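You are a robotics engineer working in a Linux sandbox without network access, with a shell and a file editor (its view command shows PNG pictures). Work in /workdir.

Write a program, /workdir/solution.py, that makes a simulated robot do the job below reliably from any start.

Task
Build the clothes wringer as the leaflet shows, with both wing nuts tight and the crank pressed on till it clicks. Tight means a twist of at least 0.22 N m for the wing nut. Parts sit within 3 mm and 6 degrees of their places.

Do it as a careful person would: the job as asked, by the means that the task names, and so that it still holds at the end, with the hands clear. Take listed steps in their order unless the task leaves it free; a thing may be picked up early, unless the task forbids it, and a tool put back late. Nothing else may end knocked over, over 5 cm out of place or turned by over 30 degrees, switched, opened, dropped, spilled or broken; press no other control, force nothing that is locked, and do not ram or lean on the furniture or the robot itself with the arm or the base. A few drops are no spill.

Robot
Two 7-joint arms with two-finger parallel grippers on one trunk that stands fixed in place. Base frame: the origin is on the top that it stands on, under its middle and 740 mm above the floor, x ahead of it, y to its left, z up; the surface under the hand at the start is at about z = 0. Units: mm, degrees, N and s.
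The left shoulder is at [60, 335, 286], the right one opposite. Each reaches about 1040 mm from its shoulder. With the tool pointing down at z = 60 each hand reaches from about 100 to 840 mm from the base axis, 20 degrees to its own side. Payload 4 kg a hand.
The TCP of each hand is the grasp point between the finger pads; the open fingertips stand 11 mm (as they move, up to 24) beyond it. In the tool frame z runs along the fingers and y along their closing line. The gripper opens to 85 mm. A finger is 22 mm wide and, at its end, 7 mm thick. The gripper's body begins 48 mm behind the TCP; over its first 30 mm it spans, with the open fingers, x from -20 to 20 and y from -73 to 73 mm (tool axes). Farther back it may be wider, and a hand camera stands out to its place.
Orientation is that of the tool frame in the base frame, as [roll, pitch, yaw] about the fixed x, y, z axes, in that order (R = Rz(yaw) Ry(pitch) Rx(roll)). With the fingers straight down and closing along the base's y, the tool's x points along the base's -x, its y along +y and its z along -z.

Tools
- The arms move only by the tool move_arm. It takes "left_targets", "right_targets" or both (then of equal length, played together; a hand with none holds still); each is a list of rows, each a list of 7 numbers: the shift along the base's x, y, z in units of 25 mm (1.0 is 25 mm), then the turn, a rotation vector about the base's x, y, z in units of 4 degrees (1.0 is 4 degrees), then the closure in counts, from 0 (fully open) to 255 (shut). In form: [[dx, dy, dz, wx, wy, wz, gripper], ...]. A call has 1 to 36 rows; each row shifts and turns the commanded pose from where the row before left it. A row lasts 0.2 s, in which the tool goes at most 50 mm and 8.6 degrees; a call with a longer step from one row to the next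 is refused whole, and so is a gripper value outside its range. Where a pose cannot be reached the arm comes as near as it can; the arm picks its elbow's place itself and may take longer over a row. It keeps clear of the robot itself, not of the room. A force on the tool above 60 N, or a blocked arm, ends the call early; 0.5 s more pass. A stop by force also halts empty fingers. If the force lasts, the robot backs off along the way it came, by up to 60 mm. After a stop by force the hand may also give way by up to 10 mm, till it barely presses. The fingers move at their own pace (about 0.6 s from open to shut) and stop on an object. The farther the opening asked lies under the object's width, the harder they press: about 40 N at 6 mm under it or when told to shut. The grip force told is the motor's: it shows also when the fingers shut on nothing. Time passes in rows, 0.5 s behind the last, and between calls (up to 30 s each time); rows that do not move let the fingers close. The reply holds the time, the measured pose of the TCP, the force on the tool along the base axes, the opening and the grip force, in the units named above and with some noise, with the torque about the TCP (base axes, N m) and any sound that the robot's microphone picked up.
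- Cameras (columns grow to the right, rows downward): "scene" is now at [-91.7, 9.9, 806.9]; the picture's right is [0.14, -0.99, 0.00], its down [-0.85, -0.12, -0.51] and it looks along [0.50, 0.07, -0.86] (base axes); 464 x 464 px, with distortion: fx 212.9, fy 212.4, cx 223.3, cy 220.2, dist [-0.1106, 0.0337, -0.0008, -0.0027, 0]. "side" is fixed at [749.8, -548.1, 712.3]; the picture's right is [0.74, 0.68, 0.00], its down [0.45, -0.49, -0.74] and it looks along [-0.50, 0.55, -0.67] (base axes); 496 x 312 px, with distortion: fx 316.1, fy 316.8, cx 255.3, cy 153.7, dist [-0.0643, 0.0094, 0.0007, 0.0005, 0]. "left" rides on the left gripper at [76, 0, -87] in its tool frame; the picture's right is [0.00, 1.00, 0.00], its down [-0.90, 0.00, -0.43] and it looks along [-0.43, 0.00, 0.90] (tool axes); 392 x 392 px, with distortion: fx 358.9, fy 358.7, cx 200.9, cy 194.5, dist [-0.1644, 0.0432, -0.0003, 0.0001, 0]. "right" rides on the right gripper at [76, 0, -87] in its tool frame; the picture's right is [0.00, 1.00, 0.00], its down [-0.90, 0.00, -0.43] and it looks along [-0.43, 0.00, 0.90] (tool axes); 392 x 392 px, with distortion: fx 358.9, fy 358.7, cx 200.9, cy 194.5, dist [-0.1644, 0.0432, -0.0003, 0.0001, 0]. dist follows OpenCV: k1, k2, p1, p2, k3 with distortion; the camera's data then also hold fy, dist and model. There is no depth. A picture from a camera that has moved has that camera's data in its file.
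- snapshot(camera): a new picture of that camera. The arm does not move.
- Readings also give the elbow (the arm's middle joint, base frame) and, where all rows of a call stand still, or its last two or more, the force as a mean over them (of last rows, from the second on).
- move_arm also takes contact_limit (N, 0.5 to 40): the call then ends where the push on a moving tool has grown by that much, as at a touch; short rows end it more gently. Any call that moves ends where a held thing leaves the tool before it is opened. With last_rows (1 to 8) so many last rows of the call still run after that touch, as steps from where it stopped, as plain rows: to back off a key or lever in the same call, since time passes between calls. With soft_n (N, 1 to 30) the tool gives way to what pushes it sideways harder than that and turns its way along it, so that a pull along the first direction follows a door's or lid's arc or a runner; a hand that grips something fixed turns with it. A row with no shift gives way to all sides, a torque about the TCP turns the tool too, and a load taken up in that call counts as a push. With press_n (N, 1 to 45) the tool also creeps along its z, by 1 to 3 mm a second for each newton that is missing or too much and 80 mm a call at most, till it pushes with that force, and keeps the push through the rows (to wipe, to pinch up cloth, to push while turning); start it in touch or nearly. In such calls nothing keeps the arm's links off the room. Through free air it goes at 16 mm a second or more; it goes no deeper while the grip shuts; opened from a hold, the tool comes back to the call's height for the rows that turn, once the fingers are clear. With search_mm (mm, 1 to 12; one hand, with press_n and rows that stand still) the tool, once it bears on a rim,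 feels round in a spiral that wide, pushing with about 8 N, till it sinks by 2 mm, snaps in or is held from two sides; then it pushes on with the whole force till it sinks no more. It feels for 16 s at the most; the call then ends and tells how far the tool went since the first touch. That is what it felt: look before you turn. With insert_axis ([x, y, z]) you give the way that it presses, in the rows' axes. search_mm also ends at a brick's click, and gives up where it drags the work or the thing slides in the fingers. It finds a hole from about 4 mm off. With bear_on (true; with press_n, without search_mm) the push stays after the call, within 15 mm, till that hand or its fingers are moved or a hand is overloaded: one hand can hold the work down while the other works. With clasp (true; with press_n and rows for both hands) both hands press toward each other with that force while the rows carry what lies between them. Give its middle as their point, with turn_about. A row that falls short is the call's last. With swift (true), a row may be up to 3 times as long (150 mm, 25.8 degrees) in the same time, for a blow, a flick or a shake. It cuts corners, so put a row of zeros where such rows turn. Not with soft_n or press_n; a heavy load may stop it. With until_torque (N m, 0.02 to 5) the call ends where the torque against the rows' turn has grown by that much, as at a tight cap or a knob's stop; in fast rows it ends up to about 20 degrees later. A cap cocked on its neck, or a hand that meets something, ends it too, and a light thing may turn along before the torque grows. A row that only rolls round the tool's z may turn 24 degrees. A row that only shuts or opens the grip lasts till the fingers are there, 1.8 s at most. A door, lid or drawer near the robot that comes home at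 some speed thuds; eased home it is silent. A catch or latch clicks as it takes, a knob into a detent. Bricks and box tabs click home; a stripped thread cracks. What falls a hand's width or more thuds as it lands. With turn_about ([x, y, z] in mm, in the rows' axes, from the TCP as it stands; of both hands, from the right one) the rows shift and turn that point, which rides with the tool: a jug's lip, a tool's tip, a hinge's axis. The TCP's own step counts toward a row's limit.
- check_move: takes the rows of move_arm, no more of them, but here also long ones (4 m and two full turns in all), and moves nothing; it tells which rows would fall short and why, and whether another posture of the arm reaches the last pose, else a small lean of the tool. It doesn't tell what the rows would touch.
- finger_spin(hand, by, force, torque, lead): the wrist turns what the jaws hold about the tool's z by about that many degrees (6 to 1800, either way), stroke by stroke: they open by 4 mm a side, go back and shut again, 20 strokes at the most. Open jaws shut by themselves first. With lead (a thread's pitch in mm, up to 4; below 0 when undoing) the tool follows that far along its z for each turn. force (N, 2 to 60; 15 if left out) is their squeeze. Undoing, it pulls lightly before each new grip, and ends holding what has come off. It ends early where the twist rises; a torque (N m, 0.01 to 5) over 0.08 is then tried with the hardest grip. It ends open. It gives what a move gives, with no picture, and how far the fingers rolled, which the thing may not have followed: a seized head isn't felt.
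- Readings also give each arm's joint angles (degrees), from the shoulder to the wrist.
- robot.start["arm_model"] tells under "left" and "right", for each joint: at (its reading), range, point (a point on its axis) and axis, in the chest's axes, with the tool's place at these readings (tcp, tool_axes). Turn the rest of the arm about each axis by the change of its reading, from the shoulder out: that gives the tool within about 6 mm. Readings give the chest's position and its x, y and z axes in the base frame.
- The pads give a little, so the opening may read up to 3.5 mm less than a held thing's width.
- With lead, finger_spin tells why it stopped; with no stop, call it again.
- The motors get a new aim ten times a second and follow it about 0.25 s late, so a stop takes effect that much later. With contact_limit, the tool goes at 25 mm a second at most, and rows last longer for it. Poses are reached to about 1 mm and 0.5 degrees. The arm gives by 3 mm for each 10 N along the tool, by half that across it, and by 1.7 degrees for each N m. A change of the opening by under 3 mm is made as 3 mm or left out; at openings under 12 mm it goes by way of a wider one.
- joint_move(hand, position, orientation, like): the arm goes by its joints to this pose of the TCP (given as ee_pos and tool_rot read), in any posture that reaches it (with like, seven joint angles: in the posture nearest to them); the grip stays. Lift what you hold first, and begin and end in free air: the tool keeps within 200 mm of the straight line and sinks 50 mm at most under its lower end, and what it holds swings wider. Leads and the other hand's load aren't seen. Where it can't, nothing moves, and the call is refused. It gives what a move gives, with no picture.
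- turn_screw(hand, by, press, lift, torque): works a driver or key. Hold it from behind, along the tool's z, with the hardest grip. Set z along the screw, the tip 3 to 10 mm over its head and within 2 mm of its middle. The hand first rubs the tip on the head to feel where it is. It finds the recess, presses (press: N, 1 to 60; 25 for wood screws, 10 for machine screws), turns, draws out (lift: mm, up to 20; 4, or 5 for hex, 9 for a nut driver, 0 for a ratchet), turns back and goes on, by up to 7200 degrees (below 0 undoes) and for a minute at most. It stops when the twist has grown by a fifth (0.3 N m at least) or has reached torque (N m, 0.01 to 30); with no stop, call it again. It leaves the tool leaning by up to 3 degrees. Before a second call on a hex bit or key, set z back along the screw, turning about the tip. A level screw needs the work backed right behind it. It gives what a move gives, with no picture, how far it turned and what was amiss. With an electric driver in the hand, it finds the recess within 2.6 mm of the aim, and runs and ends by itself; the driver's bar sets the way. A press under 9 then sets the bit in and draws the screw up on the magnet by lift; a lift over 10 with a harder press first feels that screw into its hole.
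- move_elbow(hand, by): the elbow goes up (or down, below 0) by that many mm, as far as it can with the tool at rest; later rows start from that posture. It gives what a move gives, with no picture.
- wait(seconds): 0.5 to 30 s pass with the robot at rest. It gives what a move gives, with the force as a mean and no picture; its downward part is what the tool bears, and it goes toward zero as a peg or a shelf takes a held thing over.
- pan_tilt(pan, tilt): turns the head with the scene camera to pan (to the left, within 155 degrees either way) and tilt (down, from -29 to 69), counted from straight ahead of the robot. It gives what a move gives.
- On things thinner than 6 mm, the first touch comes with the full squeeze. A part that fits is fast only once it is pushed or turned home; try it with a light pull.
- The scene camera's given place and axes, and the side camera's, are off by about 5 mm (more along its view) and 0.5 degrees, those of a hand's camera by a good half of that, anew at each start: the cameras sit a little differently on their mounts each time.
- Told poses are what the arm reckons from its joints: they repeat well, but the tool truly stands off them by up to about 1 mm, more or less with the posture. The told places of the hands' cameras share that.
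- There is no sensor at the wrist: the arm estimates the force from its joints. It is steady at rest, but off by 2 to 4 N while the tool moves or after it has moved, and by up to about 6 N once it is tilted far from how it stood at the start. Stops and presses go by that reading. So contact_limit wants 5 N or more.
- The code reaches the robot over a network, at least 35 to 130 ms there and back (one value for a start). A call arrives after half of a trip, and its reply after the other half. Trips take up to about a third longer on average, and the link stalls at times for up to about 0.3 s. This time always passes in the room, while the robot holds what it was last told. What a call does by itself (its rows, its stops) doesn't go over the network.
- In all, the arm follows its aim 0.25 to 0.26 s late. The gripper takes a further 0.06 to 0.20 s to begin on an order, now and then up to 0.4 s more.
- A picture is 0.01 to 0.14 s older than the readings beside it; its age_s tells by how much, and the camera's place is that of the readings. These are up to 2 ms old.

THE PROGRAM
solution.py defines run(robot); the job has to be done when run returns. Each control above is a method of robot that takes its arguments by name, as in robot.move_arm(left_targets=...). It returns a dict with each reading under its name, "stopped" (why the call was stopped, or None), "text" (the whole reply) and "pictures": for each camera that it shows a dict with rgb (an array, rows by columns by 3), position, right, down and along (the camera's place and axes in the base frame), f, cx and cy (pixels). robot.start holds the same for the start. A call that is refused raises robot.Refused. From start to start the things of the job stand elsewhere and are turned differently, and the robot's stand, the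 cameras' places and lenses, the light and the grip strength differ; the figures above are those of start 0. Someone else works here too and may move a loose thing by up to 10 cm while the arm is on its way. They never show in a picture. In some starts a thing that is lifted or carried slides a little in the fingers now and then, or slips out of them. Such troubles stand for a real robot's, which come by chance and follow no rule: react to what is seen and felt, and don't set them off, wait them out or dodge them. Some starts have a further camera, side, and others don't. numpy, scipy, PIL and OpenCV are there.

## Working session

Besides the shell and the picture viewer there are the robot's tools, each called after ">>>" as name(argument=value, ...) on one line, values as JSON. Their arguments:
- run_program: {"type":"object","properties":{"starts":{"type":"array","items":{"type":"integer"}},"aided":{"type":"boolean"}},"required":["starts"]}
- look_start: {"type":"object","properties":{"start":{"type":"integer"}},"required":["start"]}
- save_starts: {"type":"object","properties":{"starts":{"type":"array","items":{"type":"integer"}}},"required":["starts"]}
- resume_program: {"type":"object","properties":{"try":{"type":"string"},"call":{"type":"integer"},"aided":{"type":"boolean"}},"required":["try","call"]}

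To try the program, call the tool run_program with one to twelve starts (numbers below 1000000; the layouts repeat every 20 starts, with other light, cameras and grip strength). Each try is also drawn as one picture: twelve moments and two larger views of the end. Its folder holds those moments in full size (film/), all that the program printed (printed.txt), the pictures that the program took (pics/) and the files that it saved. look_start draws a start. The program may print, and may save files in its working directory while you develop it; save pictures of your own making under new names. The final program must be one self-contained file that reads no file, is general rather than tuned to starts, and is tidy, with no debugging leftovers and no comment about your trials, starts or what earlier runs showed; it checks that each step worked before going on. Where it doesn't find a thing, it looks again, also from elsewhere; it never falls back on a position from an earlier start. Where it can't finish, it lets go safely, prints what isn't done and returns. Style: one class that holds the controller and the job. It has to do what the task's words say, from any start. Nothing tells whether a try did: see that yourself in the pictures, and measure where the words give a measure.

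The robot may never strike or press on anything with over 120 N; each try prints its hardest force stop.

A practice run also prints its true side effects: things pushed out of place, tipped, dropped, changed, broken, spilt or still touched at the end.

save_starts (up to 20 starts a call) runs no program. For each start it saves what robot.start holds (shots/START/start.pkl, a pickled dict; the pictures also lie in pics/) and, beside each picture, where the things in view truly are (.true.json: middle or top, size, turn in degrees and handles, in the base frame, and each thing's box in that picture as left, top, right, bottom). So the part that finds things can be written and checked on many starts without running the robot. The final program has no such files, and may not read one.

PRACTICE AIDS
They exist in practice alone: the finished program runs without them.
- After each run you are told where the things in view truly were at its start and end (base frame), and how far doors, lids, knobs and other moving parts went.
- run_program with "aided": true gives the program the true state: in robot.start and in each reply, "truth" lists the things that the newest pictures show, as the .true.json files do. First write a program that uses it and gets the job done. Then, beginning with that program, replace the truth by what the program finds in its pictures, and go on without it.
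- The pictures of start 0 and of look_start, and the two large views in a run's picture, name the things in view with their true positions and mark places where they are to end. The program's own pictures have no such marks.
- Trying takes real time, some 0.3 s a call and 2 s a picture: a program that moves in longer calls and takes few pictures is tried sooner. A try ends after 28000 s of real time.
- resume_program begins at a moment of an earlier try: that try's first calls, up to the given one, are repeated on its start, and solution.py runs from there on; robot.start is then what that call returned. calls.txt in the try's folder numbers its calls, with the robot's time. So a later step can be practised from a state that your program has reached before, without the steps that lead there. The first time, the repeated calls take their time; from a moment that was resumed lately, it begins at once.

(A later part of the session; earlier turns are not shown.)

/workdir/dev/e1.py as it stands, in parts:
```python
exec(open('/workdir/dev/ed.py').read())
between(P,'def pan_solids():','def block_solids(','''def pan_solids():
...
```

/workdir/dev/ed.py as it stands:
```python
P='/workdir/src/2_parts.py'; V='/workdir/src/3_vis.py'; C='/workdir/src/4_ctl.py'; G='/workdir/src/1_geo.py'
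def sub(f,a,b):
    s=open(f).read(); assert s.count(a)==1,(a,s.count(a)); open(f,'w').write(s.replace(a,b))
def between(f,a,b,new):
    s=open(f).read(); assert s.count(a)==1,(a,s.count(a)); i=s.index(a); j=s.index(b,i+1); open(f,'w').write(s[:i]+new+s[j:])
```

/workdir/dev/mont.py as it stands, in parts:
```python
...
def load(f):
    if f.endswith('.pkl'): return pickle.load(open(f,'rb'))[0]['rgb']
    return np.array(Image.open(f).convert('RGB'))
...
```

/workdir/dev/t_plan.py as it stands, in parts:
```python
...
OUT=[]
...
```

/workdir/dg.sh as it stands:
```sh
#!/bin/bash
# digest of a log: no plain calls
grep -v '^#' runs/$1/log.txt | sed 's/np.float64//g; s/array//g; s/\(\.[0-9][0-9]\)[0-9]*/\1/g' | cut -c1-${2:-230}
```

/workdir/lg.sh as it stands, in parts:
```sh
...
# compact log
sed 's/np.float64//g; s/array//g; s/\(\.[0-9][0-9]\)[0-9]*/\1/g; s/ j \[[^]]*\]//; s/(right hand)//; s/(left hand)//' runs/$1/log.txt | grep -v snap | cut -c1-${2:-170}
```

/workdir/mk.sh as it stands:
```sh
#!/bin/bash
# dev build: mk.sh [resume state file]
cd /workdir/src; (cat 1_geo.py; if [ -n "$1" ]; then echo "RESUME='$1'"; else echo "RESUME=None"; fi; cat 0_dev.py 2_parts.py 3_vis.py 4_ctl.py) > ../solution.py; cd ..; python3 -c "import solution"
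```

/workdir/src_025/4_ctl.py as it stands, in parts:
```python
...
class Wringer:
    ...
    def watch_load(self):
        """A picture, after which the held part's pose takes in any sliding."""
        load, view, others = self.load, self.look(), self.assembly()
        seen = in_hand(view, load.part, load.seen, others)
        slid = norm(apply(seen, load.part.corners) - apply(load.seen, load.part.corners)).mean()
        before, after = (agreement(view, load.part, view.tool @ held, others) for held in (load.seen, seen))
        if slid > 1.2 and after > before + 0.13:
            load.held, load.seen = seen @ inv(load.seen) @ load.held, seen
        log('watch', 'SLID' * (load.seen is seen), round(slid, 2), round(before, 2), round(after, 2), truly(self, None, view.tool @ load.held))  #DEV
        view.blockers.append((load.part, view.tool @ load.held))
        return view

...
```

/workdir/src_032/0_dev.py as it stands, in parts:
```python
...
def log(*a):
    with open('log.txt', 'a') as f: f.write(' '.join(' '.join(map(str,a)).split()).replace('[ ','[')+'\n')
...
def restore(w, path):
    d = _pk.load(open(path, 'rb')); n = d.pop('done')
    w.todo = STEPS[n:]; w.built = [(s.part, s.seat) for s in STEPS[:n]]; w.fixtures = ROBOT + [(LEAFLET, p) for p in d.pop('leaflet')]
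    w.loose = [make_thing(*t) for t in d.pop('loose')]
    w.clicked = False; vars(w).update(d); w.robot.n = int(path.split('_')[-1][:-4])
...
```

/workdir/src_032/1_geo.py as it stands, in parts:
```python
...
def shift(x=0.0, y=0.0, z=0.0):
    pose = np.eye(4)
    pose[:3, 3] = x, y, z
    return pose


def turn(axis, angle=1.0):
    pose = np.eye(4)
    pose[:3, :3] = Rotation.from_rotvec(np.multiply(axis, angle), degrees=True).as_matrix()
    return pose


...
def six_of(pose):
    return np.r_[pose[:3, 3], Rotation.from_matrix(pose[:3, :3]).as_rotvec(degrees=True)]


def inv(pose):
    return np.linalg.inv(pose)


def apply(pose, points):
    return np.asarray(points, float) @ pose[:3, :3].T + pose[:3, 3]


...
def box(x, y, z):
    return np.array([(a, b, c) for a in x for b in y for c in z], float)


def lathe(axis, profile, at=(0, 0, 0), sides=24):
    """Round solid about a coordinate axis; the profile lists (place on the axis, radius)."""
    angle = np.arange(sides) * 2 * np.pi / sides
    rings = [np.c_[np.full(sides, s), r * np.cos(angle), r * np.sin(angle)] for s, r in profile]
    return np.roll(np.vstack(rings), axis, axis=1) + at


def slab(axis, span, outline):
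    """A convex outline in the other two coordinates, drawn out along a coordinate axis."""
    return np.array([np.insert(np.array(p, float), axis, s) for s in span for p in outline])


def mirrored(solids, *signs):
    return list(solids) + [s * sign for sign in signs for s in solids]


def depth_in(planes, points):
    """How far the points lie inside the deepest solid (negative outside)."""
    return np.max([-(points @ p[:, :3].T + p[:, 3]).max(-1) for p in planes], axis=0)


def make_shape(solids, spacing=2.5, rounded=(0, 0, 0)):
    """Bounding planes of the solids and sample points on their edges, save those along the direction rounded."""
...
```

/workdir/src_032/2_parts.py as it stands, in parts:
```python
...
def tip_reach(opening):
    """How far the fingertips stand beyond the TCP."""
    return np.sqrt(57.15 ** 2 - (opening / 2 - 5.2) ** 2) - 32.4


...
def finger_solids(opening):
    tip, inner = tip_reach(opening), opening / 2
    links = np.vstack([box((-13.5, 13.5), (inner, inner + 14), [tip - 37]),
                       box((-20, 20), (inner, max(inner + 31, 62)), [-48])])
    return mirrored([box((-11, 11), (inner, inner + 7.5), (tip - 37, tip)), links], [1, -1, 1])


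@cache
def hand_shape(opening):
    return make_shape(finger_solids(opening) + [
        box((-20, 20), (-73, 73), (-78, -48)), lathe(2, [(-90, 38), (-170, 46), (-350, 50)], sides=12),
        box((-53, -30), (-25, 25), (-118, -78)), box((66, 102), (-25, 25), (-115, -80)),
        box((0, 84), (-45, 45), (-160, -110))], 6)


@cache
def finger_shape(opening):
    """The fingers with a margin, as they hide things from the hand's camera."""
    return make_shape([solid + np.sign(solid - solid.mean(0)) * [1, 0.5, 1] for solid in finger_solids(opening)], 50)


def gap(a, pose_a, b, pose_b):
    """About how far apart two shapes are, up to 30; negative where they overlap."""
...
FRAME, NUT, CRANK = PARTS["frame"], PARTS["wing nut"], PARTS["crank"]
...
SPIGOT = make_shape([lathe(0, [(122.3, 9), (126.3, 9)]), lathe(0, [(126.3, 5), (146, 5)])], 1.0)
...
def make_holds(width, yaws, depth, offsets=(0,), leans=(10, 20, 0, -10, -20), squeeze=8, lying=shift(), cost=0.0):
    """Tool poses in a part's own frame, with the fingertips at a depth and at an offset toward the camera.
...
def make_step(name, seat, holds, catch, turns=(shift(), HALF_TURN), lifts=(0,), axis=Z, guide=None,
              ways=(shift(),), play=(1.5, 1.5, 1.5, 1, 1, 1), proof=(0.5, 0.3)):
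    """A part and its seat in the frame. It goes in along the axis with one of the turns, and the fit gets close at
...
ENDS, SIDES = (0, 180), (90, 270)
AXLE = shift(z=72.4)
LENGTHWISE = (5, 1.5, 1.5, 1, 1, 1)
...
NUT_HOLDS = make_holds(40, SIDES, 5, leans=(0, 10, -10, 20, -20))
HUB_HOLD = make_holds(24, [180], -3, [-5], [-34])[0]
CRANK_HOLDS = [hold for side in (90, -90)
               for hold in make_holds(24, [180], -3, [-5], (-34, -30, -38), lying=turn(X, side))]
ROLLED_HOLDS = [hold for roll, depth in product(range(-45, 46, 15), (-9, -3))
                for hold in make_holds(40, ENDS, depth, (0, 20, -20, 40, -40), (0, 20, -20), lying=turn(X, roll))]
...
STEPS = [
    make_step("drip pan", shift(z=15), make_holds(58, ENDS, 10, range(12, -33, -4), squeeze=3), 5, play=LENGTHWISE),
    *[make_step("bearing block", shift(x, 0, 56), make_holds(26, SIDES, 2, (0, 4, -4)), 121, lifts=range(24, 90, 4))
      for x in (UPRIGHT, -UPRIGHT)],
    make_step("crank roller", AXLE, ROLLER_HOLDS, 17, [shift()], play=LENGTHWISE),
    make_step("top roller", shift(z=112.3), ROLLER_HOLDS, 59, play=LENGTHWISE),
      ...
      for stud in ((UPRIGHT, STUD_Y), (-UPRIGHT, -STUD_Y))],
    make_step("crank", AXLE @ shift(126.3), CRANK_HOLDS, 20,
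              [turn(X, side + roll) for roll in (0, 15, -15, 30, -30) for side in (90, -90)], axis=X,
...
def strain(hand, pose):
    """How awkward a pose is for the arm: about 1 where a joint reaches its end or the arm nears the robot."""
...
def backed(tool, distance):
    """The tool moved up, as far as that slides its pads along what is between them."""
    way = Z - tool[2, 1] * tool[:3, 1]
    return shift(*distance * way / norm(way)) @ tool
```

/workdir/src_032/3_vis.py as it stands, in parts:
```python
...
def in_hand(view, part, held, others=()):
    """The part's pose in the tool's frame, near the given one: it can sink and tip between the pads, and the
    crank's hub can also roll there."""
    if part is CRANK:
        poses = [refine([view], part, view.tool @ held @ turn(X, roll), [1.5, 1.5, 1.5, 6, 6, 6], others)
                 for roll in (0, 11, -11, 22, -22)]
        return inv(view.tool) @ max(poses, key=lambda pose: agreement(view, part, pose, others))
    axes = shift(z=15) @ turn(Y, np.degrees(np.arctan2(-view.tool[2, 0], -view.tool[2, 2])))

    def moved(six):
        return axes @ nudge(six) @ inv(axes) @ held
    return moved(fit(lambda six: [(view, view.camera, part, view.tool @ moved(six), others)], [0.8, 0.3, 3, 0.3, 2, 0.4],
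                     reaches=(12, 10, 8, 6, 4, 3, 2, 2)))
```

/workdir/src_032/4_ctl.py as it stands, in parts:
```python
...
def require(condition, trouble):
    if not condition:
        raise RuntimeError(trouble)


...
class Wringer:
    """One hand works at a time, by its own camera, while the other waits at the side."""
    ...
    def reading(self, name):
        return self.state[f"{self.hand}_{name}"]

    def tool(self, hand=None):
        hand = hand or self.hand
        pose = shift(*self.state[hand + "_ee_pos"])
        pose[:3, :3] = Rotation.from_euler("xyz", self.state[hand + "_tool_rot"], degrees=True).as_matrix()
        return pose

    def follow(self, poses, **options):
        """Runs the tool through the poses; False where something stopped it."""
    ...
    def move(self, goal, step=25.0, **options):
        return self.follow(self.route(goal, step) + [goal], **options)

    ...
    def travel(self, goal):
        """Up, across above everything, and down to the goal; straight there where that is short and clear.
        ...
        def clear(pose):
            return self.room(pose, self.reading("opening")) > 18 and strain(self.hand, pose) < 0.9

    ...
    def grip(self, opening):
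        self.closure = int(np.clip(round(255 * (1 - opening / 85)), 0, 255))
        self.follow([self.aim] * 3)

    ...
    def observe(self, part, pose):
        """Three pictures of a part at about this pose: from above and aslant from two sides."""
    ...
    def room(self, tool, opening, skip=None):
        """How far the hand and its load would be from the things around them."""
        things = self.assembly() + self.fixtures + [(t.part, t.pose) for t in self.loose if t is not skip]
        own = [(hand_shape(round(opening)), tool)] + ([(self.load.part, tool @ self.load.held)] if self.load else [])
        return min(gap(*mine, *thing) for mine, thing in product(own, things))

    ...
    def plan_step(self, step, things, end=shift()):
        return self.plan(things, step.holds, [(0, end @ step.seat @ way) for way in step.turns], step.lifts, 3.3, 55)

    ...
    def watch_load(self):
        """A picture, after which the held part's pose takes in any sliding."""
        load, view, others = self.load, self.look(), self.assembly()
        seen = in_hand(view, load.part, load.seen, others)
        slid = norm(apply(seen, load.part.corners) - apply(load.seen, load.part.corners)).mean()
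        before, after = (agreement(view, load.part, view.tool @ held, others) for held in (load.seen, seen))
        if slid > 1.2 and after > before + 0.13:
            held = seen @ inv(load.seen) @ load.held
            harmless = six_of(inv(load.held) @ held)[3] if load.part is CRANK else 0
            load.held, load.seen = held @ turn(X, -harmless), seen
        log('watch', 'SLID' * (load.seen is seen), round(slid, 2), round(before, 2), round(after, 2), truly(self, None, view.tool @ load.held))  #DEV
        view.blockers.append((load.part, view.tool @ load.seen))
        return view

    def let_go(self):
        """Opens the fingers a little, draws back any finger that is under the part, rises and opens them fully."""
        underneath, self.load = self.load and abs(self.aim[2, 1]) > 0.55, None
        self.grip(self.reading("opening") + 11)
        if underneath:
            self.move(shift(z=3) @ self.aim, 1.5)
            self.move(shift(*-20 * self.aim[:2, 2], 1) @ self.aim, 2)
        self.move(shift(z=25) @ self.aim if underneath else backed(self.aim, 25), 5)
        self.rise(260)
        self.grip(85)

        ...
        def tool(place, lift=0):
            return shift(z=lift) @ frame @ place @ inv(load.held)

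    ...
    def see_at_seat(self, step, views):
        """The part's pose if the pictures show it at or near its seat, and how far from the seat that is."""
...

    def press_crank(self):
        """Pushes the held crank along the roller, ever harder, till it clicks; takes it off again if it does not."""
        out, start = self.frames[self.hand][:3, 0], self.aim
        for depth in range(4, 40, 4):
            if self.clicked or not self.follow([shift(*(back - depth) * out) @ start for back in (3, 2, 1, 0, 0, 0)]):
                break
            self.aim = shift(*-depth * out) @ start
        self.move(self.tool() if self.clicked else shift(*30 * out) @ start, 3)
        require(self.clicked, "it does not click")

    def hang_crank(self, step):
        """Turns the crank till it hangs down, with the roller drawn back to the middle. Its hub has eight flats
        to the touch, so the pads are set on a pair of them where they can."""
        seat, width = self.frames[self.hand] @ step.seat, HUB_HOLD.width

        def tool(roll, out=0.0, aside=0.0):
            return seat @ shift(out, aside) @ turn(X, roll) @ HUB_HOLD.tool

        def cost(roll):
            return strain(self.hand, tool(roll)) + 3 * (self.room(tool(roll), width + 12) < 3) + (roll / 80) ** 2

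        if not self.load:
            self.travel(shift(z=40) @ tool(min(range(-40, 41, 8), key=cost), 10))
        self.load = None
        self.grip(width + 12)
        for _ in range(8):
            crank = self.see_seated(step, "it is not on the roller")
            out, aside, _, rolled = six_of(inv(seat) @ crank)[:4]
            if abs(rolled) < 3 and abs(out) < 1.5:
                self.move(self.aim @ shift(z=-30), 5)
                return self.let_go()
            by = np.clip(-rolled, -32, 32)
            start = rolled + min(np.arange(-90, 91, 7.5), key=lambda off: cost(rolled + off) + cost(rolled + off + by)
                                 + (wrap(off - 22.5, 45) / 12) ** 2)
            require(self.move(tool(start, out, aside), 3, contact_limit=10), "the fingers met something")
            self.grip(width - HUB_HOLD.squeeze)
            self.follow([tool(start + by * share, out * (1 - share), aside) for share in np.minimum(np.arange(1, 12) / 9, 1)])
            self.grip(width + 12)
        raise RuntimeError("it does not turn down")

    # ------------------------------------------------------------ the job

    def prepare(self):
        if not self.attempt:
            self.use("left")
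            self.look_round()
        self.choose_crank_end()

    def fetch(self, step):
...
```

View /workdir/pics/a.png

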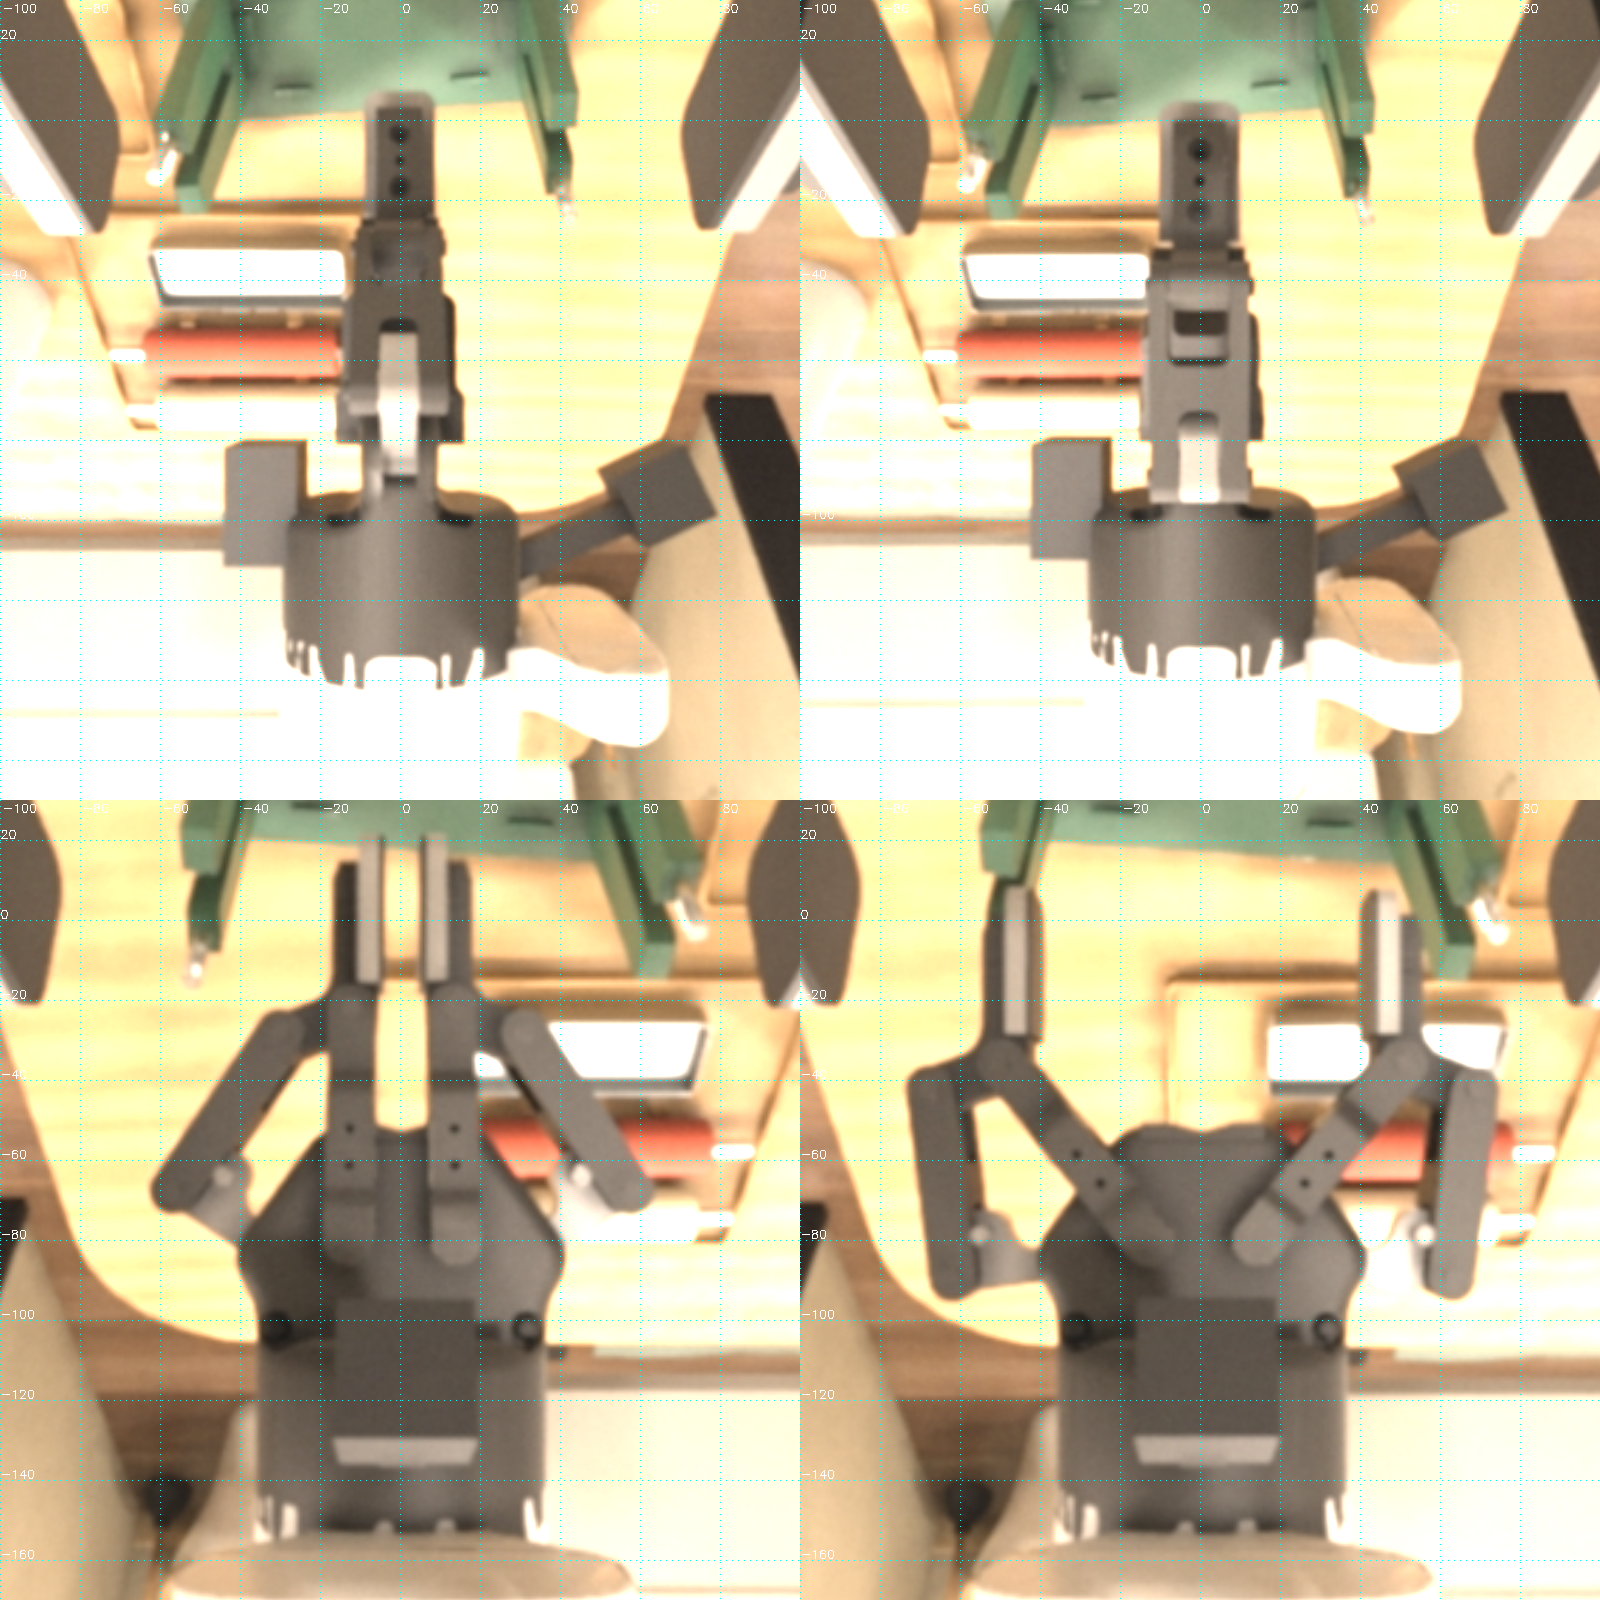

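```bash
cd /workdir; python3 - <<'E'
exec(open('dev/ed.py').read())
between(P,"@cache\ndef hand_shape(opening):","@cache\ndef finger_shape",'''@cache
def hand_shape(opening):
    tip, inner = tip_reach(opening), opening / 2
    knuckle = np.array([min(63 + inner / 4, 68), -67 - inner / 2])
    links = slab(0, (-13.5, 13.5), [(inner, tip - 37), (inner + 14, tip - 37), (inner + 31.5, tip - 46), knuckle,
                                    knuckle - (4, 7), (inner, -60)])
    return make_shape(mirrored([finger_solids(opening)[0], links], [1, -1, 1]) + [
        box((-20, 20), (-42, 42), (-95, -42)), lathe(2, [(-90, 38), (-170, 46), (-350, 50)], sides=12),
        box((-53, -30), (-25, 25), (-118, -78)), box((58, 102), (-25, 25), (-115, -80)),
        box((0, 84), (-45, 45), (-160, -110))], 6)


''')
between(P,"HUB_HOLD = make_holds","ROLLED_HOLDS",'''CRANK_HOLDS = [make_holds(8, [180 + side], -5, lying=shift(20.45, 0, -24.4) @ turn(X, side), leans=[0])[0] for side in (90, -90)]
HANDLE = np.array([56.0, 0.0, -47.3])
''')
between(P,'    make_step("crank", AXLE','POKES =','''    make_step("crank", AXLE @ shift(128.2), CRANK_HOLDS, 20,
              [turn(X, side * roll) for roll in (60, 56, 52, 46, 40) for side in (1, -1)], axis=X,
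              guide=(SPIGOT, AXLE), play=(2.5, 1.5, 0.3, 6, 6, 0.5), proof=(0.56, 0.05),
              ways=[turn(X, a) for a in range(-96, 97, 8)]),
]
''')
sub(P,"AXLE = shift(z=72.4)","AXLE = shift(z=72.7)")
between(V,'''    """The part's pose in the tool's frame, near the given one''','    axes = shift(z=15)','''    """The part's pose in the tool's frame, near the given one: it can sink and tip between the pads."""
''')
between(C,"            held = seen @ inv(load.seen) @ load.held\n","        log('watch'","            load.held, load.seen = seen @ inv(load.seen) @ load.held, seen\n")
E
grep -n "SPIGOT\|122.3\|126.3" src/2_parts.py; python3 - <<'E'
import re,glob
for s in (83,84,93,96,98):
    t=open(f'/workdir/runs/032_start{s}/log.txt').read()
    print(s,[l[:200] for l in t.split('\n') if l.startswith(('SEATED crank r','SEATED top r','guide'))][:4], [l[:200] for l in t.split('\n') if l.startswith('guide')][-2:])
E
```

```text
153:    "crank roller": make_part(ROLLER, [(-0.14, 0.13, 0.5), GLARE], trim=[shaft(146), lathe(0, [(122.3, 9), (126.3, 9)])]),
164:SPIGOT = make_shape([lathe(0, [(122.3, 9), (126.3, 9)]), lathe(0, [(126.3, 5), (146, 5)])], 1.0)
258:              guide=(SPIGOT, AXLE), play=(2.5, 1.5, 0.3, 6, 6, 0.5), proof=(0.56, 0.05),
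83 ['SEATED crank roller 3 True 0.4 [-0.32 0.23 -0.09 2.65 -0.06 0.2 ] [0.84 0.89] TRUE [345.0, 59.0, 73.0] y-7.0 t90 d[-0.46 -0.12 0.46]', 'SEATED top roller 3 True 0.7 [-0.35 -0.34 -0.51 -1.21 0.01 -0.37] [0.88 0.94] TRUE [344.0, 41.0, 112.0] y172.0 t90 d[-0.49 -0.85 0.37]', 'guide [-0.33 0.75 -0.03 -0.01 -0. 0.09]', 'guide [-0.49 0.51 -0.14 -0.01 -0. 0.08]'] ['guide [-0.07 0.45 -0.33 -0. 0. 0.05]', 'guide [-0.05 0.44 -0.14 -0. -0. 0.02]']
84 ['SEATED crank roller 3 True 0.5 [0.05 0.47 0.02 -0.48 -0.19 -0.12] [0.83 0.9 ] TRUE [345.0, -64.0, 73.0] y-7.0 t90 d[-0.55 -0.21 0.61]', 'SEATED top roller 3 True 0.5 [-0.22 0.42 -0.02 -0.89 0.09 -0.1 ] [0.87 0.96] TRUE [343.0, -82.0, 112.0] y-7.0 t90 d[-0.01 -0.17 -0.61]', 'guide [-0.52 0.15 0.01 0. 0. -0.02]', 'guide [-0.53 0.09 -0. -0. -0. 0.03]'] ['guide [0.75 -0.43 -0.36 0. -0. -0.14]', 'guide [0.77 -0.34 0.21 -0. -0. -0.16]']
93 ['SEATED crank roller 3 True 1.1 [0.5 0.88 -0.32 2.07 0.26 0.06] [0.84 0.94] TRUE [399.0, 123.0, 73.0] y-10.0 t90 d[-0.77 -0.9 0.59]', 'SEATED top roller 3 True 2.2 [2.06 0.31 -0.83 -0.74 0.18 0.14] [0.89 0.96] TRUE [397.0, 107.0, 112.0] y-10.0 t90 d[-0.23 -1.42 0.6 ]', 'guide [0.34 0.28 -0.04 -0. 0. 0.01]', 'guide [0.22 0.13 -0.11 -0. 0. -0.01]'] ['guide [-1.14 -0.17 0.04 0. -0. 0.05]', 'guide [-1.03 -0.1 0.1 0. -0. 0.06]']
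96 ['SEATED crank roller 3 True 0.5 [0.21 0.42 -0.04 1.21 -0.17 0.15] [0.86 0.78] TRUE [362.0, -45.0, 73.0] y-4.0 t90 d[0.51 0.49 0.45]', 'SEATED top roller 3 True 2.0 [1.68 0.76 -0.64 -1.19 -0.03 0.02] [0.86 0.91] TRUE [360.0, -62.0, 112.0] y-4.0 t90 d[-0.33 0.91 0.55]', 'guide [0.25 -0.13 -0. -0. 0. 0.01]', 'guide [-0.39 -0.3 -0.03 0. -0. 0.01]'] ['guide [-0.56 0.59 -0.3 0. -0. -0.04]', 'guide [-0.7 0.68 -0.24 0. -0. -0.06]']
98 ['SEATED crank roller 3 True 0.9 [0.07 0.84 -0.14 -3.87 -0.21 0.17] [0.87 0.84] TRUE [376.0, 40.0, 73.0] y3.0 t90 d[-0.03 -0.82 0.86]', 'SEATED top roller 3 True 1.7 [1.66 0.04 -0.33 4.05 0.29 -0.42] [0.85 0.94] TRUE [378.0, 24.0, 112.0] y2.0 t90 d[0.12 -1.15 0.47]', 'guide [-0.13 0.13 -0.03 -0. -0. 0. ]', 'guide [-0.04 0.35 -0.02 -0. -0. 0.02]'] ['guide [0.22 -0.85 0.12 0.01 -0. -0.08]', 'guide [0.22 -0.85 0.1 0.01 -0. -0.08]']
```

```bash
cd /workdir; for s in 80 87 90 92; do echo "== $s"; ./dg.sh 032_start$s 150 | awk '/KEEP crank [0-9]/{f=1} f' | grep -E "^(TROUBLE|calibrate|found|unsure|inspect|plan|aside)" | head -24; done
```

```text
== 80
inspect crank [154.79 26.42 15.4 ] -90 [0.12 0.99 0.11] True [0.81 0.91 853. ] TRUE [178.0, -9.0, 17.0] y0.0 t85 d[0.61 1.45 0.96]
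plan crank 1.24 left 0.14 ((0.31), 0) 0 lean [23.16 5.63 -0. ] [-11.41 31.21 0. ] w 24 88 172
TROUBLE crank it slipped out of the fingers
unsure ['crank'] [('wringer crank', [178.0, -9.0, 17.0], 0.0, 85), ('wringer crank', [581.0, 180.0, 183.0], 86.0, 94), ('wringer crank', [576.0, 110.0
found crank [436.68 -284.05 46.68] 8 [0.09 0.99 0.05] 0.89
inspect crank [447.9 -287.62 30.72] 13 [0.2 0.97 -0.09] True [0.59 0.94 120. ] TRUE [523.0, 115.0, 20.0] y-8.0 t86 d[146.04 -81.11 -411.72]
plan crank None 0
plan crank None 0
plan crank None 0
TROUBLE crank no hand can get at it
calibrate [-2.33 -4.08 -0.26 -1.09 -0.47 -0.9 -0.07 -0.23 0.01] [(0.5), (0.26), (0.5), (0.84), (0.84), (0.76)] [381.38 115.77 0. 0. 0. 4.2 ]
TROUBLE crank the frame is not where it seemed to be
calibrate [-1.12 0.28 0.09 -2.31 -2.28 5.13 0.37 -0.01 -0.07] [(0.28), (0.14), (0.23), (0.78), (0.86), (0.85)] [382.64 82.05 0. 0. 0. 16.48]
TROUBLE crank the frame is not where it seemed to be
TROUBLE crank the frame is not to be seen
unsure ['crank'] [('wringer crank', [178.0, -9.0, 17.0], 0.0, 85), ('wringer crank', [581.0, 180.0, 183.0], 86.0, 94), ('wringer crank', [576.0, 110.0
found crank [447.9 -287.62 30.72] 13 [0.2 0.97 -0.09] 0
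inspect crank [443. -282.92 30.53] 4 [0.11 0.96 0.26] True [0.65 0.66 65. ] TRUE [523.0, 115.0, 20.0] y-8.0 t86 d[91.73 91.87 -420.73]
plan crank None 0
plan crank None 0
plan crank None 0
TROUBLE crank no hand can get at it
unsure ['crank'] [('wringer crank', [178.0, -9.0, 17.0], 0.0, 85), ('wringer crank', [581.0, 180.0, 183.0], 86.0, 94), ('wringer crank', [576.0, 110.0
found crank [443. -282.92 30.53] 4 [0.11 0.96 0.26] 0
== 87
inspect crank [202.91 -23.88 17.81] -90 [0.09 0.99 0.11] True [0.75 0.88 848. ] TRUE [228.0, -59.0, 17.0] y0.0 t85 d[0.06 -0.7 -1.17]
plan crank 0.71 left 0.05 ((0.31), 0) 0 lean [24.94 5.62 -0. ] [-31.46 10.7 0. ] w 24 88 -81
TROUBLE crank it does not go in
aside [359.53 243.02 15.64 82.3 -30.33 -24.11] [-3.74 -0.81 0. ]
found crank [354.99 240.45 14.78] -39 [0.09 0.99 0.05] 1.46
unsure [] []
inspect crank [355.23 241.77 15.78] -39 [0.13 0.98 0.12] True [0.8 0.92 842. ] TRUE [397.0, 238.0, 17.0] y51.0 t85 d[-0.01 1.14 0.79]
plan crank 1.56 left 1.01 ((0.31), 0) 0 lean [9.1 21.74 -0. ] [-31.46 10.7 0. ] w 24 139 -81
TROUBLE crank it does not go in
aside [359.53 243.02 15.64 60.61 -72.82 -70.87] [-10.97 4.75 0. ]
found crank [359.02 235.15 14.82] -96 [0.09 0.99 0.05] 1.42
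unsure [] []
inspect crank [356.11 236.83 15.87] -96 [0.02 0.99 -0.17] True [0.85 0.92 855. ] TRUE [376.0, 200.0, 20.0] y-5.0 t90 d[0.06 4.23 0.28]
plan crank None 0
plan crank 0.2 left 0.01 ((0.00), 8) 0.0 lean [-17.12 -7.76 0. ] [-14.71 14.1 0. ] w 22 -97 -125
aside [359.53 243.02 15.64 42.5 -92.11 -92.88] [-15.24 13.78 0. ]
TROUBLE crank the arm did not get there
aside [359.53 243.02 15.64 42.5 -92.11 -92.88] [-15.24 13.78 0. ]
TROUBLE crank it slipped out of the fingers
found crank [400.44 222.26 14.6 ] -27 [0.09 -0.99 0.05] 1.1
unsure [] []
inspect crank [398.57 224.36 28.01] -27 [-0.15 -0.98 0.11] True [0.85 0.88 862. ] TRUE [418.0, 188.0, 20.0] y-118.0 t100 d[69.65 -2.44 0.31]
plan crank 1.85 left 0.96 ((0.31), 0) 0 lean [24.65 35.29 -0. ] [-35.43 9.91 0. ] w 24 154 -80
TROUBLE crank it slipped out of the fingers
== 90
inspect crank [160.55 -88.13 16.2 ] -89 [0.12 0.99 0.1 ] True [0.8 0.95 841. ] TRUE [185.0, -122.0, 17.0] y1.0 t85 d[-0.61 0.86 0.24]
plan crank 0.85 left 0.09 ((0.31), 0) 0 lean [23.18 5.73 -0. ] [-30.49 13.2 0. ] w 24 89 -85
TROUBLE crank it slipped out of the fingers
calibrate [1.74 -7.16 0.04 -0.45 -1.02 1.8 0.13 0.31 -0.07] [(0.34), (0.34), (0.51), (0.74), (0.79), (0.81)] [329.47 55.43 0. 0. 0. 89.1 ]
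TROUBLE crank the frame is not where it seemed to be
calibrate [-3.63 -1.61 0.65 0.32 1.41 2.22 0.04 -0.07 -0.05] [(0.09), (0.23), (0.25), (0.79), (0.78), (0.73)] [284.05 -9.27 0. 0. 0. 79.95]
TROUBLE crank the frame is not where it seemed to be
found crank [347.43 155.51 14.71] 124 [0.09 0.99 0.05] 1.29
unsure [] []
inspect crank [350.61 154.29 19.13] 126 [-0.13 0.98 -0.12] True [0.8 0.92 855. ] TRUE [311.0, 169.0, 17.0] y-145.0 t97 d[0.05 -2.12 0.24]
plan crank 2.68 right 0.33 ((0.31), 0) 0 lean [-34.4 -16.87 0. ] [-30.16 -13.94 0. ] w 24 -53 -93
TROUBLE crank it does not go in
aside [308.7 192.67 15.64 11.25 123.16 130.63] [0.92 -27.46 0. ]
found crank [307.51 192.99 14.67] 170 [0.09 0.99 0.05] 1.4
unsure [] []
inspect crank [309.95 193.71 17.94] 170 [-0.11 0.99 -0.12] True [0.84 0.93 834. ] TRUE [271.0, 176.0, 17.0] y-101.0 t96 d[-0.03 -1.04 -0.7 ]
plan crank None 0
plan crank 0.21 right 0.0 ((2.51e-05), 8) 0.0 lean [-7.76 -4.79 0. ] [5.54 2.35 -0. ] w 22 -10 -36
aside [274.87 191.11 15.64 38.55 103.72 112.76] [4.84 1.9 -0. ]
TROUBLE crank it slipped out of the fingers
calibrate [-6.41 9.5 2.26 0.68 1.22 2.28 -0.07 -0.25 -0.04] [(0.38), (0.39), (0.76), (0.79), (0.76), (0.72)] [323.86 -28.5 0. 0. 0. 88.88]
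calibrate [-2.56 -0.07 2.31 -0.46 -2.14 2.86 -0.58 0.32 -0.07] [(0.56), (0.32), (0.47), (0.72), (0.71), (0.73)] [327.71 -38.07 0. 0. 0. 88.92]
TROUBLE crank the frame is not where it seemed to be
calibrate [-2.46 -15.45 -0.07 0.62 1.51 2.19 0.1 -0.22 -0.04] [(0.68), (0.42), (0.72), (0.74), (0.81), (0.75)] [326.35 28.59 0. 0. 0. 88.99]
== 92
inspect crank [204.97 25.62 15.53] -90 [0.12 0.99 0.12] True [0.78 0.93 841. ] TRUE [228.0, -9.0, 17.0] y0.0 t85 d[-0.2 1.38 1.14]
plan crank 0.71 left 0.15 ((0.31), 0) 0 lean [23.18 6.19 -0. ] [20.2 -26.38 0. ] w 24 88 9
TROUBLE crank it does not go in
aside [360.97 292.81 15.64 86.49 -8.06 -0.29] [0.07 16.1 -0. ]
found crank [361.93 292.95 14.67] -12 [0.09 0.99 0.05] 1.5
unsure [] []
inspect crank [361.89 293.83 17.09] -12 [0.09 0.99 0.12] True [0.82 0.92 858. ] TRUE [400.0, 310.0, 17.0] y78.0 t85 d[-1.09 -0.02 0.25]
plan crank 0.64 left 0.07 ((0.31), 0) 0 lean [-0.77 25.77 0. ] [20.2 -26.38 0. ] w 24 166 9
TROUBLE crank it slipped out of the fingers
calibrate [-1.95 -0.26 -0.4 0.77 0.65 2.59 0.11 0.07 0.15] [(0.42), (0.58), (0.48), (0.75), (0.79), (0.8)] [407.04 114.78 0. -0. -0. -166.64]
calibrate [3.38 0.43 -0.33 0.16 -0.85 -3.36 0.02 0.21 -0.03] [(0.42), (0.67), (0.42), (0.84), (0.85), (0.81)] [412.37 115.47 0. -0. -0. -166.57]
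unsure ['crank'] [('wringer crank', [228.0, -9.0, 17.0], 0.0, 85), ('wringer crank', [262.0, -14.0, 264.0], -76.0, 92), ('wringer crank', [246.0, 55.0
found crank [292.49 7.6 193.78] 15 [0.09 0.99 0.05] 0.83
inspect crank [322.09 46.89 97.11] 23 [-0.1 0.99 0.07] True [0.43 0.79 288. ] TRUE [264.0, 52.0, 17.0] y-127.0 t91 d[-5.38 -80.17 -14.77]
plan crank None 0
plan crank None 0
plan crank 1.64 left 0.23 ((0.00), 8) 0.0 lean [29.54 5.21 -0. ] [-15.19 31.13 0. ] w 30 100 -136
TROUBLE crank it is no longer where it was
calibrate [-1.2 -0.34 -2.33 0.88 0.65 2.6 0.11 0.02 0.16] [(0.32), (0.13), (0.18), (0.77), (0.82), (0.81)] [438.86 94.36 0. -0. -0. -149.54]
TROUBLE crank the frame is not where it seemed to be
TROUBLE crank the frame is not to be seen
calibrate [-3.11 12.85 0.17 0.64 0.56 2.66 0.05 0.14 0.16] [(0.82), (0.74), (0.78), (0.73), (0.83), (0.79)] [432.8 120.35 0. -0. -0. -166.42]
calibrate [-3.04 13.07 0.14 0.22 -1.11 -3.24 -0.13 0.19 -0.02] [(0.81), (0.82), (0.86), (0.79), (0.82), (0.81)] [432.87 120.57 0. -0. -0. -166.45]
unsure ['crank'] [('wringer crank', [228.0, -9.0, 17.0], 0.0, 85), ('wringer crank', [262.0, -14.0, 264.0], -76.0, 92), ('wringer crank', [246.0, 55.0
```

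```bash
cd /workdir; grep -l "frame has moved" runs/0[23]*/log.txt | head; python3 - <<'E'
exec(open('dev/ed.py').read())
between(C,"    def press_crank(self):","    # ------------------------------------------------------------ the job",'''    def press_crank(self):
        """Pushes the held crank along the roller, ever harder, till it clicks; takes it off again if it does not."""
        out, start = self.frames[self.hand][:3, 0], self.aim
        for depth in range(3, 25, 3):
            if self.clicked or not self.follow([shift(*(back - depth) * out) @ start for back in (2, 1, 0, 0, 0)]):
                break
            self.aim = shift(*-depth * out) @ start
        self.move(shift(*3 * out) @ self.tool() if self.clicked else shift(*30 * out) @ start, 2)
        require(self.clicked, "it does not click")
        self.let_go(6)

    def hang_crank(self, step):
        """Leads the crank by its handle till it hangs down, with the roller drawn back to the middle."""
        for _ in range(4):
            crank, off = self.see_at_seat(step, self.observe(CRANK, self.frames[self.hand] @ step.seat))
            require(crank is not None and off < 7, "it is not on the roller")
            seat = self.frames[self.hand] @ step.seat
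            out, _, _, rolled = six_of(inv(seat) @ crank)[:4]
            if abs(rolled) < 3 and abs(out) < 1.2:
                return
            ways = [[shift(*apply(seat @ shift(out * left) @ turn(X, rolled * left), HANDLE)) @ hold
                     for left in np.linspace(1, 0, 4 + int(abs(rolled) / 4))]
                    for hold in (shift(*-seat[:3, 3]) @ seat @ hold.tool for hold in HANDLE_HOLDS)]
            way = min(ways, key=lambda way: max(strain(self.hand, tool) + (self.room(tool, 36) < 5) for tool in (way[0], way[-1])))
            self.grip(HANDLE_WIDTH + 11)
            self.travel(backed(way[0], 25))
            require(self.move(way[0], 2.5, contact_limit=9), "the fingers met something")
            self.grip(HANDLE_WIDTH - 2)
            self.follow(way + way[-1:])
            self.let_go()
        raise RuntimeError("it does not turn down")

''')
sub(P,"HANDLE = np.array([56.0, 0.0, -47.3])\n","HANDLE, HANDLE_WIDTH = (56, 0, -47.3), 24\nHANDLE_HOLDS = make_holds(HANDLE_WIDTH, ENDS, -5, leans=(0, -15, -30))\n")
sub(C,'''    def let_go(self):
        """Opens the fingers a little, draws back any finger that is under the part, rises and opens them fully."""
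        underneath, self.load = self.load and abs(self.aim[2, 1]) > 0.55, None
        self.grip(self.reading("opening") + 11)''','''    def let_go(self, wider=11):
        """Opens the fingers a little, draws back any finger that is under the part, rises and opens them fully."""
        underneath, self.load = self.load and abs(self.aim[2, 1]) > 0.55, None
        self.grip(self.reading("opening") + wider)''')
E
./mk.sh; cat > dev/t_st.py <<'E'
import sys,glob,re; A=sys.argv[1:]; sys.argv=sys.argv[:1]; __name__='x'
exec(open('/workdir/dev/t_plan.py').read())
for s in A:
    n=re.findall(r'KEEP crank (\d+)',open(f'/workdir/runs/032_start{s}/log.txt').read())[0]
    w=Wringer.__new__(Wringer); w.robot=SimpleNamespace(); restore(w,f'/workdir/runs/032_start{s}/state_{n}.pkl')
    OUT.clear(); p=w.plan_step(STEPS[-1],[t for t in w.loose if t.part is CRANK]); print(s,n,p and six_of(p.place)[3].round(),OUT)
E
python3 dev/t_st.py 80 81 83 84 86 87 89 90 92 93 96 98 | sed 's/np.float64//g; s/array//g'
```

```text
80 788 46.0 [('plan', 'crank', (0.4), 'left', (0.04), ((0.04496960447973446), 0), 0, 'lean', ([-5.13,  3.16,  0.  ]), ([-43.89,   3.12,   0.  ]), 'w', 8, 0, 86)]
81 763 None [('plan', 'crank', 'None', 20)]
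83 823 52.0 [('plan', 'crank', (0.87), 'right', (0.05), ((0.09580841248390251), 0), 0, 'lean', ([-4.92,  3.46,  0.  ]), ([ -5.07, -37.66,   0.  ]), 'w', 8, -4, 172)]
84 805 52.0 [('plan', 'crank', (0.52), 'right', (0.05), ((0.09580841248390148), 0), 0, 'lean', ([-4.96,  3.4 ,  0.  ]), ([ -4.27, -37.76,   0.  ]), 'w', 8, -3, 174)]
86 1069 56.0 [('plan', 'crank', (2.64), 'right', (0.04), ((0.7650829750981374), 0), 0, 'lean', ([-5.09,  3.2 ,  0.  ]), ([  2.72, -33.89,   0.  ]), 'w', 8, -1, -175)]
87 756 52.0 [('plan', 'crank', (0.63), 'right', (0.04), ((0.09580841248390251), 0), 0, 'lean', ([-5.13,  3.13,  0.  ]), ([  3.59, -37.83,   0.  ]), 'w', 8, 0, -175)]
89 902 None [('plan', 'crank', 'None', 20)]
90 1032 56.0 [('plan', 'crank', (1.75), 'right', (0.04), ((0.7650829750981265), 0), 0, 'lean', ([-5.17,  3.08,  0.  ]), ([  0.39, -34.  ,   0.  ]), 'w', 8, 1, -179)]
92 824 52.0 [('plan', 'crank', (0.39), 'right', (0.04), ((0.09580841248390215), 0), 0, 'lean', ([-5.21,  3.05,  0.  ]), ([36.98,  8.76, -0.  ]), 'w', 8, 1, -77)]
93 823 52.0 [('plan', 'crank', (0.88), 'right', (0.04), ((0.09580841248389672), 0), 0, 'lean', ([-4.97,  3.39,  0.  ]), ([ -6.52, -37.44,   0.  ]), 'w', 8, -3, 170)]
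96 818 52.0 [('plan', 'crank', (0.44), 'right', (0.05), ((0.09580841248390215), 0), 0, 'lean', ([-5.15,  3.12,  0.  ]), ([ -2.99, -37.88,   0.  ]), 'w', 8, 0, 175)]
98 819 52.0 [('plan', 'crank', (0.49), 'right', (0.04), ((0.09580841248390148), 0), 0, 'lean', ([-5.15,  3.13,  0.  ]), ([  2.  , -37.95,   0.  ]), 'w', 8, 0, -177)]
```

```bash
cd /workdir; cat > /tmp/a.py <<'E'
import sys; sys.argv=sys.argv[:1]; __name__='x'
exec(open('/workdir/dev/t_plan.py').read())
h=CRANK_HOLDS[0]
for roll in (66,63,60,56,52):
    T=min((STEPS[-1].seat@turn(X,s*roll)@h.tool for s in (1,-1)),key=lambda T:T[2,2])
    H=hand_shape(11)
    print(roll,[(n,round(gap(H,T,p,q),1)) for n,p,q in [('frame',FRAME,shift())]+[(s.name,s.part,s.seat) for s in STEPS[:-1]] if gap(H,T,p,q)<12])
    P=apply(T,H.point); d=depth_in(FRAME.planes,P); print('   ',H.point[d.argmax()],P[d.argmax()],d.max())
    P=apply(inv(T),FRAME.point); d=depth_in(H.planes,P); print('   ',P[d.argmax()],FRAME.point[d.argmax()],d.max())
E
python3 /tmp/a.py | sed 's/np.float64//g'
```

```text
66 [('frame', (2.0)), ('crank roller', (8.4)), ('wing nut', (8.6))]
    [ 13.5  -44.6  -34.72] [104.05 -32.11 118.02] -2.4458333333333258
    [ 15.49 -47.05 -35.74] [101.6  -30.7  119.76] -1.9903012734820607
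63 [('frame', (3.5)), ('crank roller', (8.4)), ('wing nut', (8.6))]
    [ 13.5  -44.6  -34.72] [104.05 -34.44 116.28] -3.5131499966327198
    [ 15.88 -47.05 -31.83] [101.6  -31.01 114.78] -3.5492994550479793
60 [('frame', (4.4)), ('crank roller', (8.4)), ('wing nut', (8.8))]
    [ 13.5  -41.56 -29.33] [107.09 -33.98 109.75] -5.487499999999983
    [ 17.21 -47.05 -30.13] [101.6  -31.16 112.29] -4.386927989533717
56 [('frame', (5.5)), ('crank roller', (8.4)), ('wing nut', (9.1))]
    [ 13.5  -41.56 -29.33] [107.09 -36.48 107.29] -5.487499999999983
    [ 25.26 -47.05 -36.45] [101.6  -30.7  119.76] -5.553900122924546
52 [('frame', (6.9)), ('crank roller', (8.4))]
    [ 13.5  -41.56 -29.33] [107.09 -38.8  104.66] -7.162897527923128
    [ 19.27 -47.05 -25.04] [101.6  -31.61 104.83] -6.888034147088831
```

```bash
cd /workdir; ./mk.sh /workdir/runs/032_start87/state_756.pkl
```

```text
(no output)
```

>>> resume_program(try="032_start87", call=756, aided=true)

```text
start 87: the program ran to its end; ended at 3309 s after 939 calls; force stops 0; side effects: none; picture: runs/034_start87/film.png
truly, at the start (base frame, mm): wringer frame middle [371.0, 28.0, 101.0], turned -85.0 degrees; drip pan middle [330.0, 243.0, 15.0], turned 0.0 degrees; bearing block middle [237.0, -255.0, 15.0], turned -90.0 degrees; pressure block middle [351.0, -233.0, 18.0], turned 29.0 degrees; bearing block middle [299.0, -255.0, 15.0], turned -90.0 degrees; pressure block middle [446.0, -270.0, 18.0], turned -142.0 degrees; crank roller middle [330.0, 391.0, 24.0], turned -90.0 degrees; top roller middle [315.0, 321.0, 24.0], turned -90.0 degrees; leaf spring middle [330.0, -319.0, 13.0], turned 0.0 degrees; top bar middle [330.0, -401.0, 12.0], turned 0.0 degrees; wing nut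 middle [227.0, 110.0, 16.0], turned 0.0 degrees; wing nut middle [227.0, 38.0, 16.0], turned 0.0 degrees; wringer crank middle [228.0, -59.0, 17.0], turned 0.0 degrees; wringer leaflet middle [585.0, -270.0, 133.0], turned -90.0 degrees; crank tray middle [227.0, 10.0, 8.0], turned -90.0 degrees; wringer tray middle [330.0, -335.0, 7.0], turned -90.0 degrees
truly, at the end (base frame, mm): wringer frame middle [371.0, 28.0, 101.0], turned -85.0 degrees; drip pan middle [371.0, 27.0, 26.0], turned 95.0 degrees; bearing block middle [380.0, -66.0, 56.0], turned 96.0 degrees; pressure block middle [379.0, -66.0, 132.0], turned -85.0 degrees; bearing block middle [361.0, 123.0, 56.0], turned -84.0 degrees; pressure block middle [361.0, 123.0, 132.0], turned -85.0 degrees; crank roller middle [369.0, 45.0, 73.0], turned 5.0 degrees; top roller middle [370.0, 30.0, 112.0], turned 5.0 degrees; leaf spring middle [371.0, 28.0, 154.0], turned 95.0 degrees; top bar middle [370.0, 28.0, 174.0], turned 95.0 degrees; wing nut middle [397.0, -65.0, 193.0], turned -81.0 degrees; wing nut middle [344.0, 121.0, 193.0], turned 28.0 degrees; wringer crank middle [354.0, 190.0, 49.0], turned -175.0 degrees; wringer tray middle [330.0, -335.0, 7.0], turned -90.0 degrees; roller tray middle [330.0, 316.0, 7.0], turned -90.0 degrees
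crank: it does not turn down
crank: it does not turn down
crank: it does not turn down
crank: it does not turn down
crank: it does not turn down
crank: it does not turn down
crank: it does not turn down
crank: it does not turn down
Not done: crank
```

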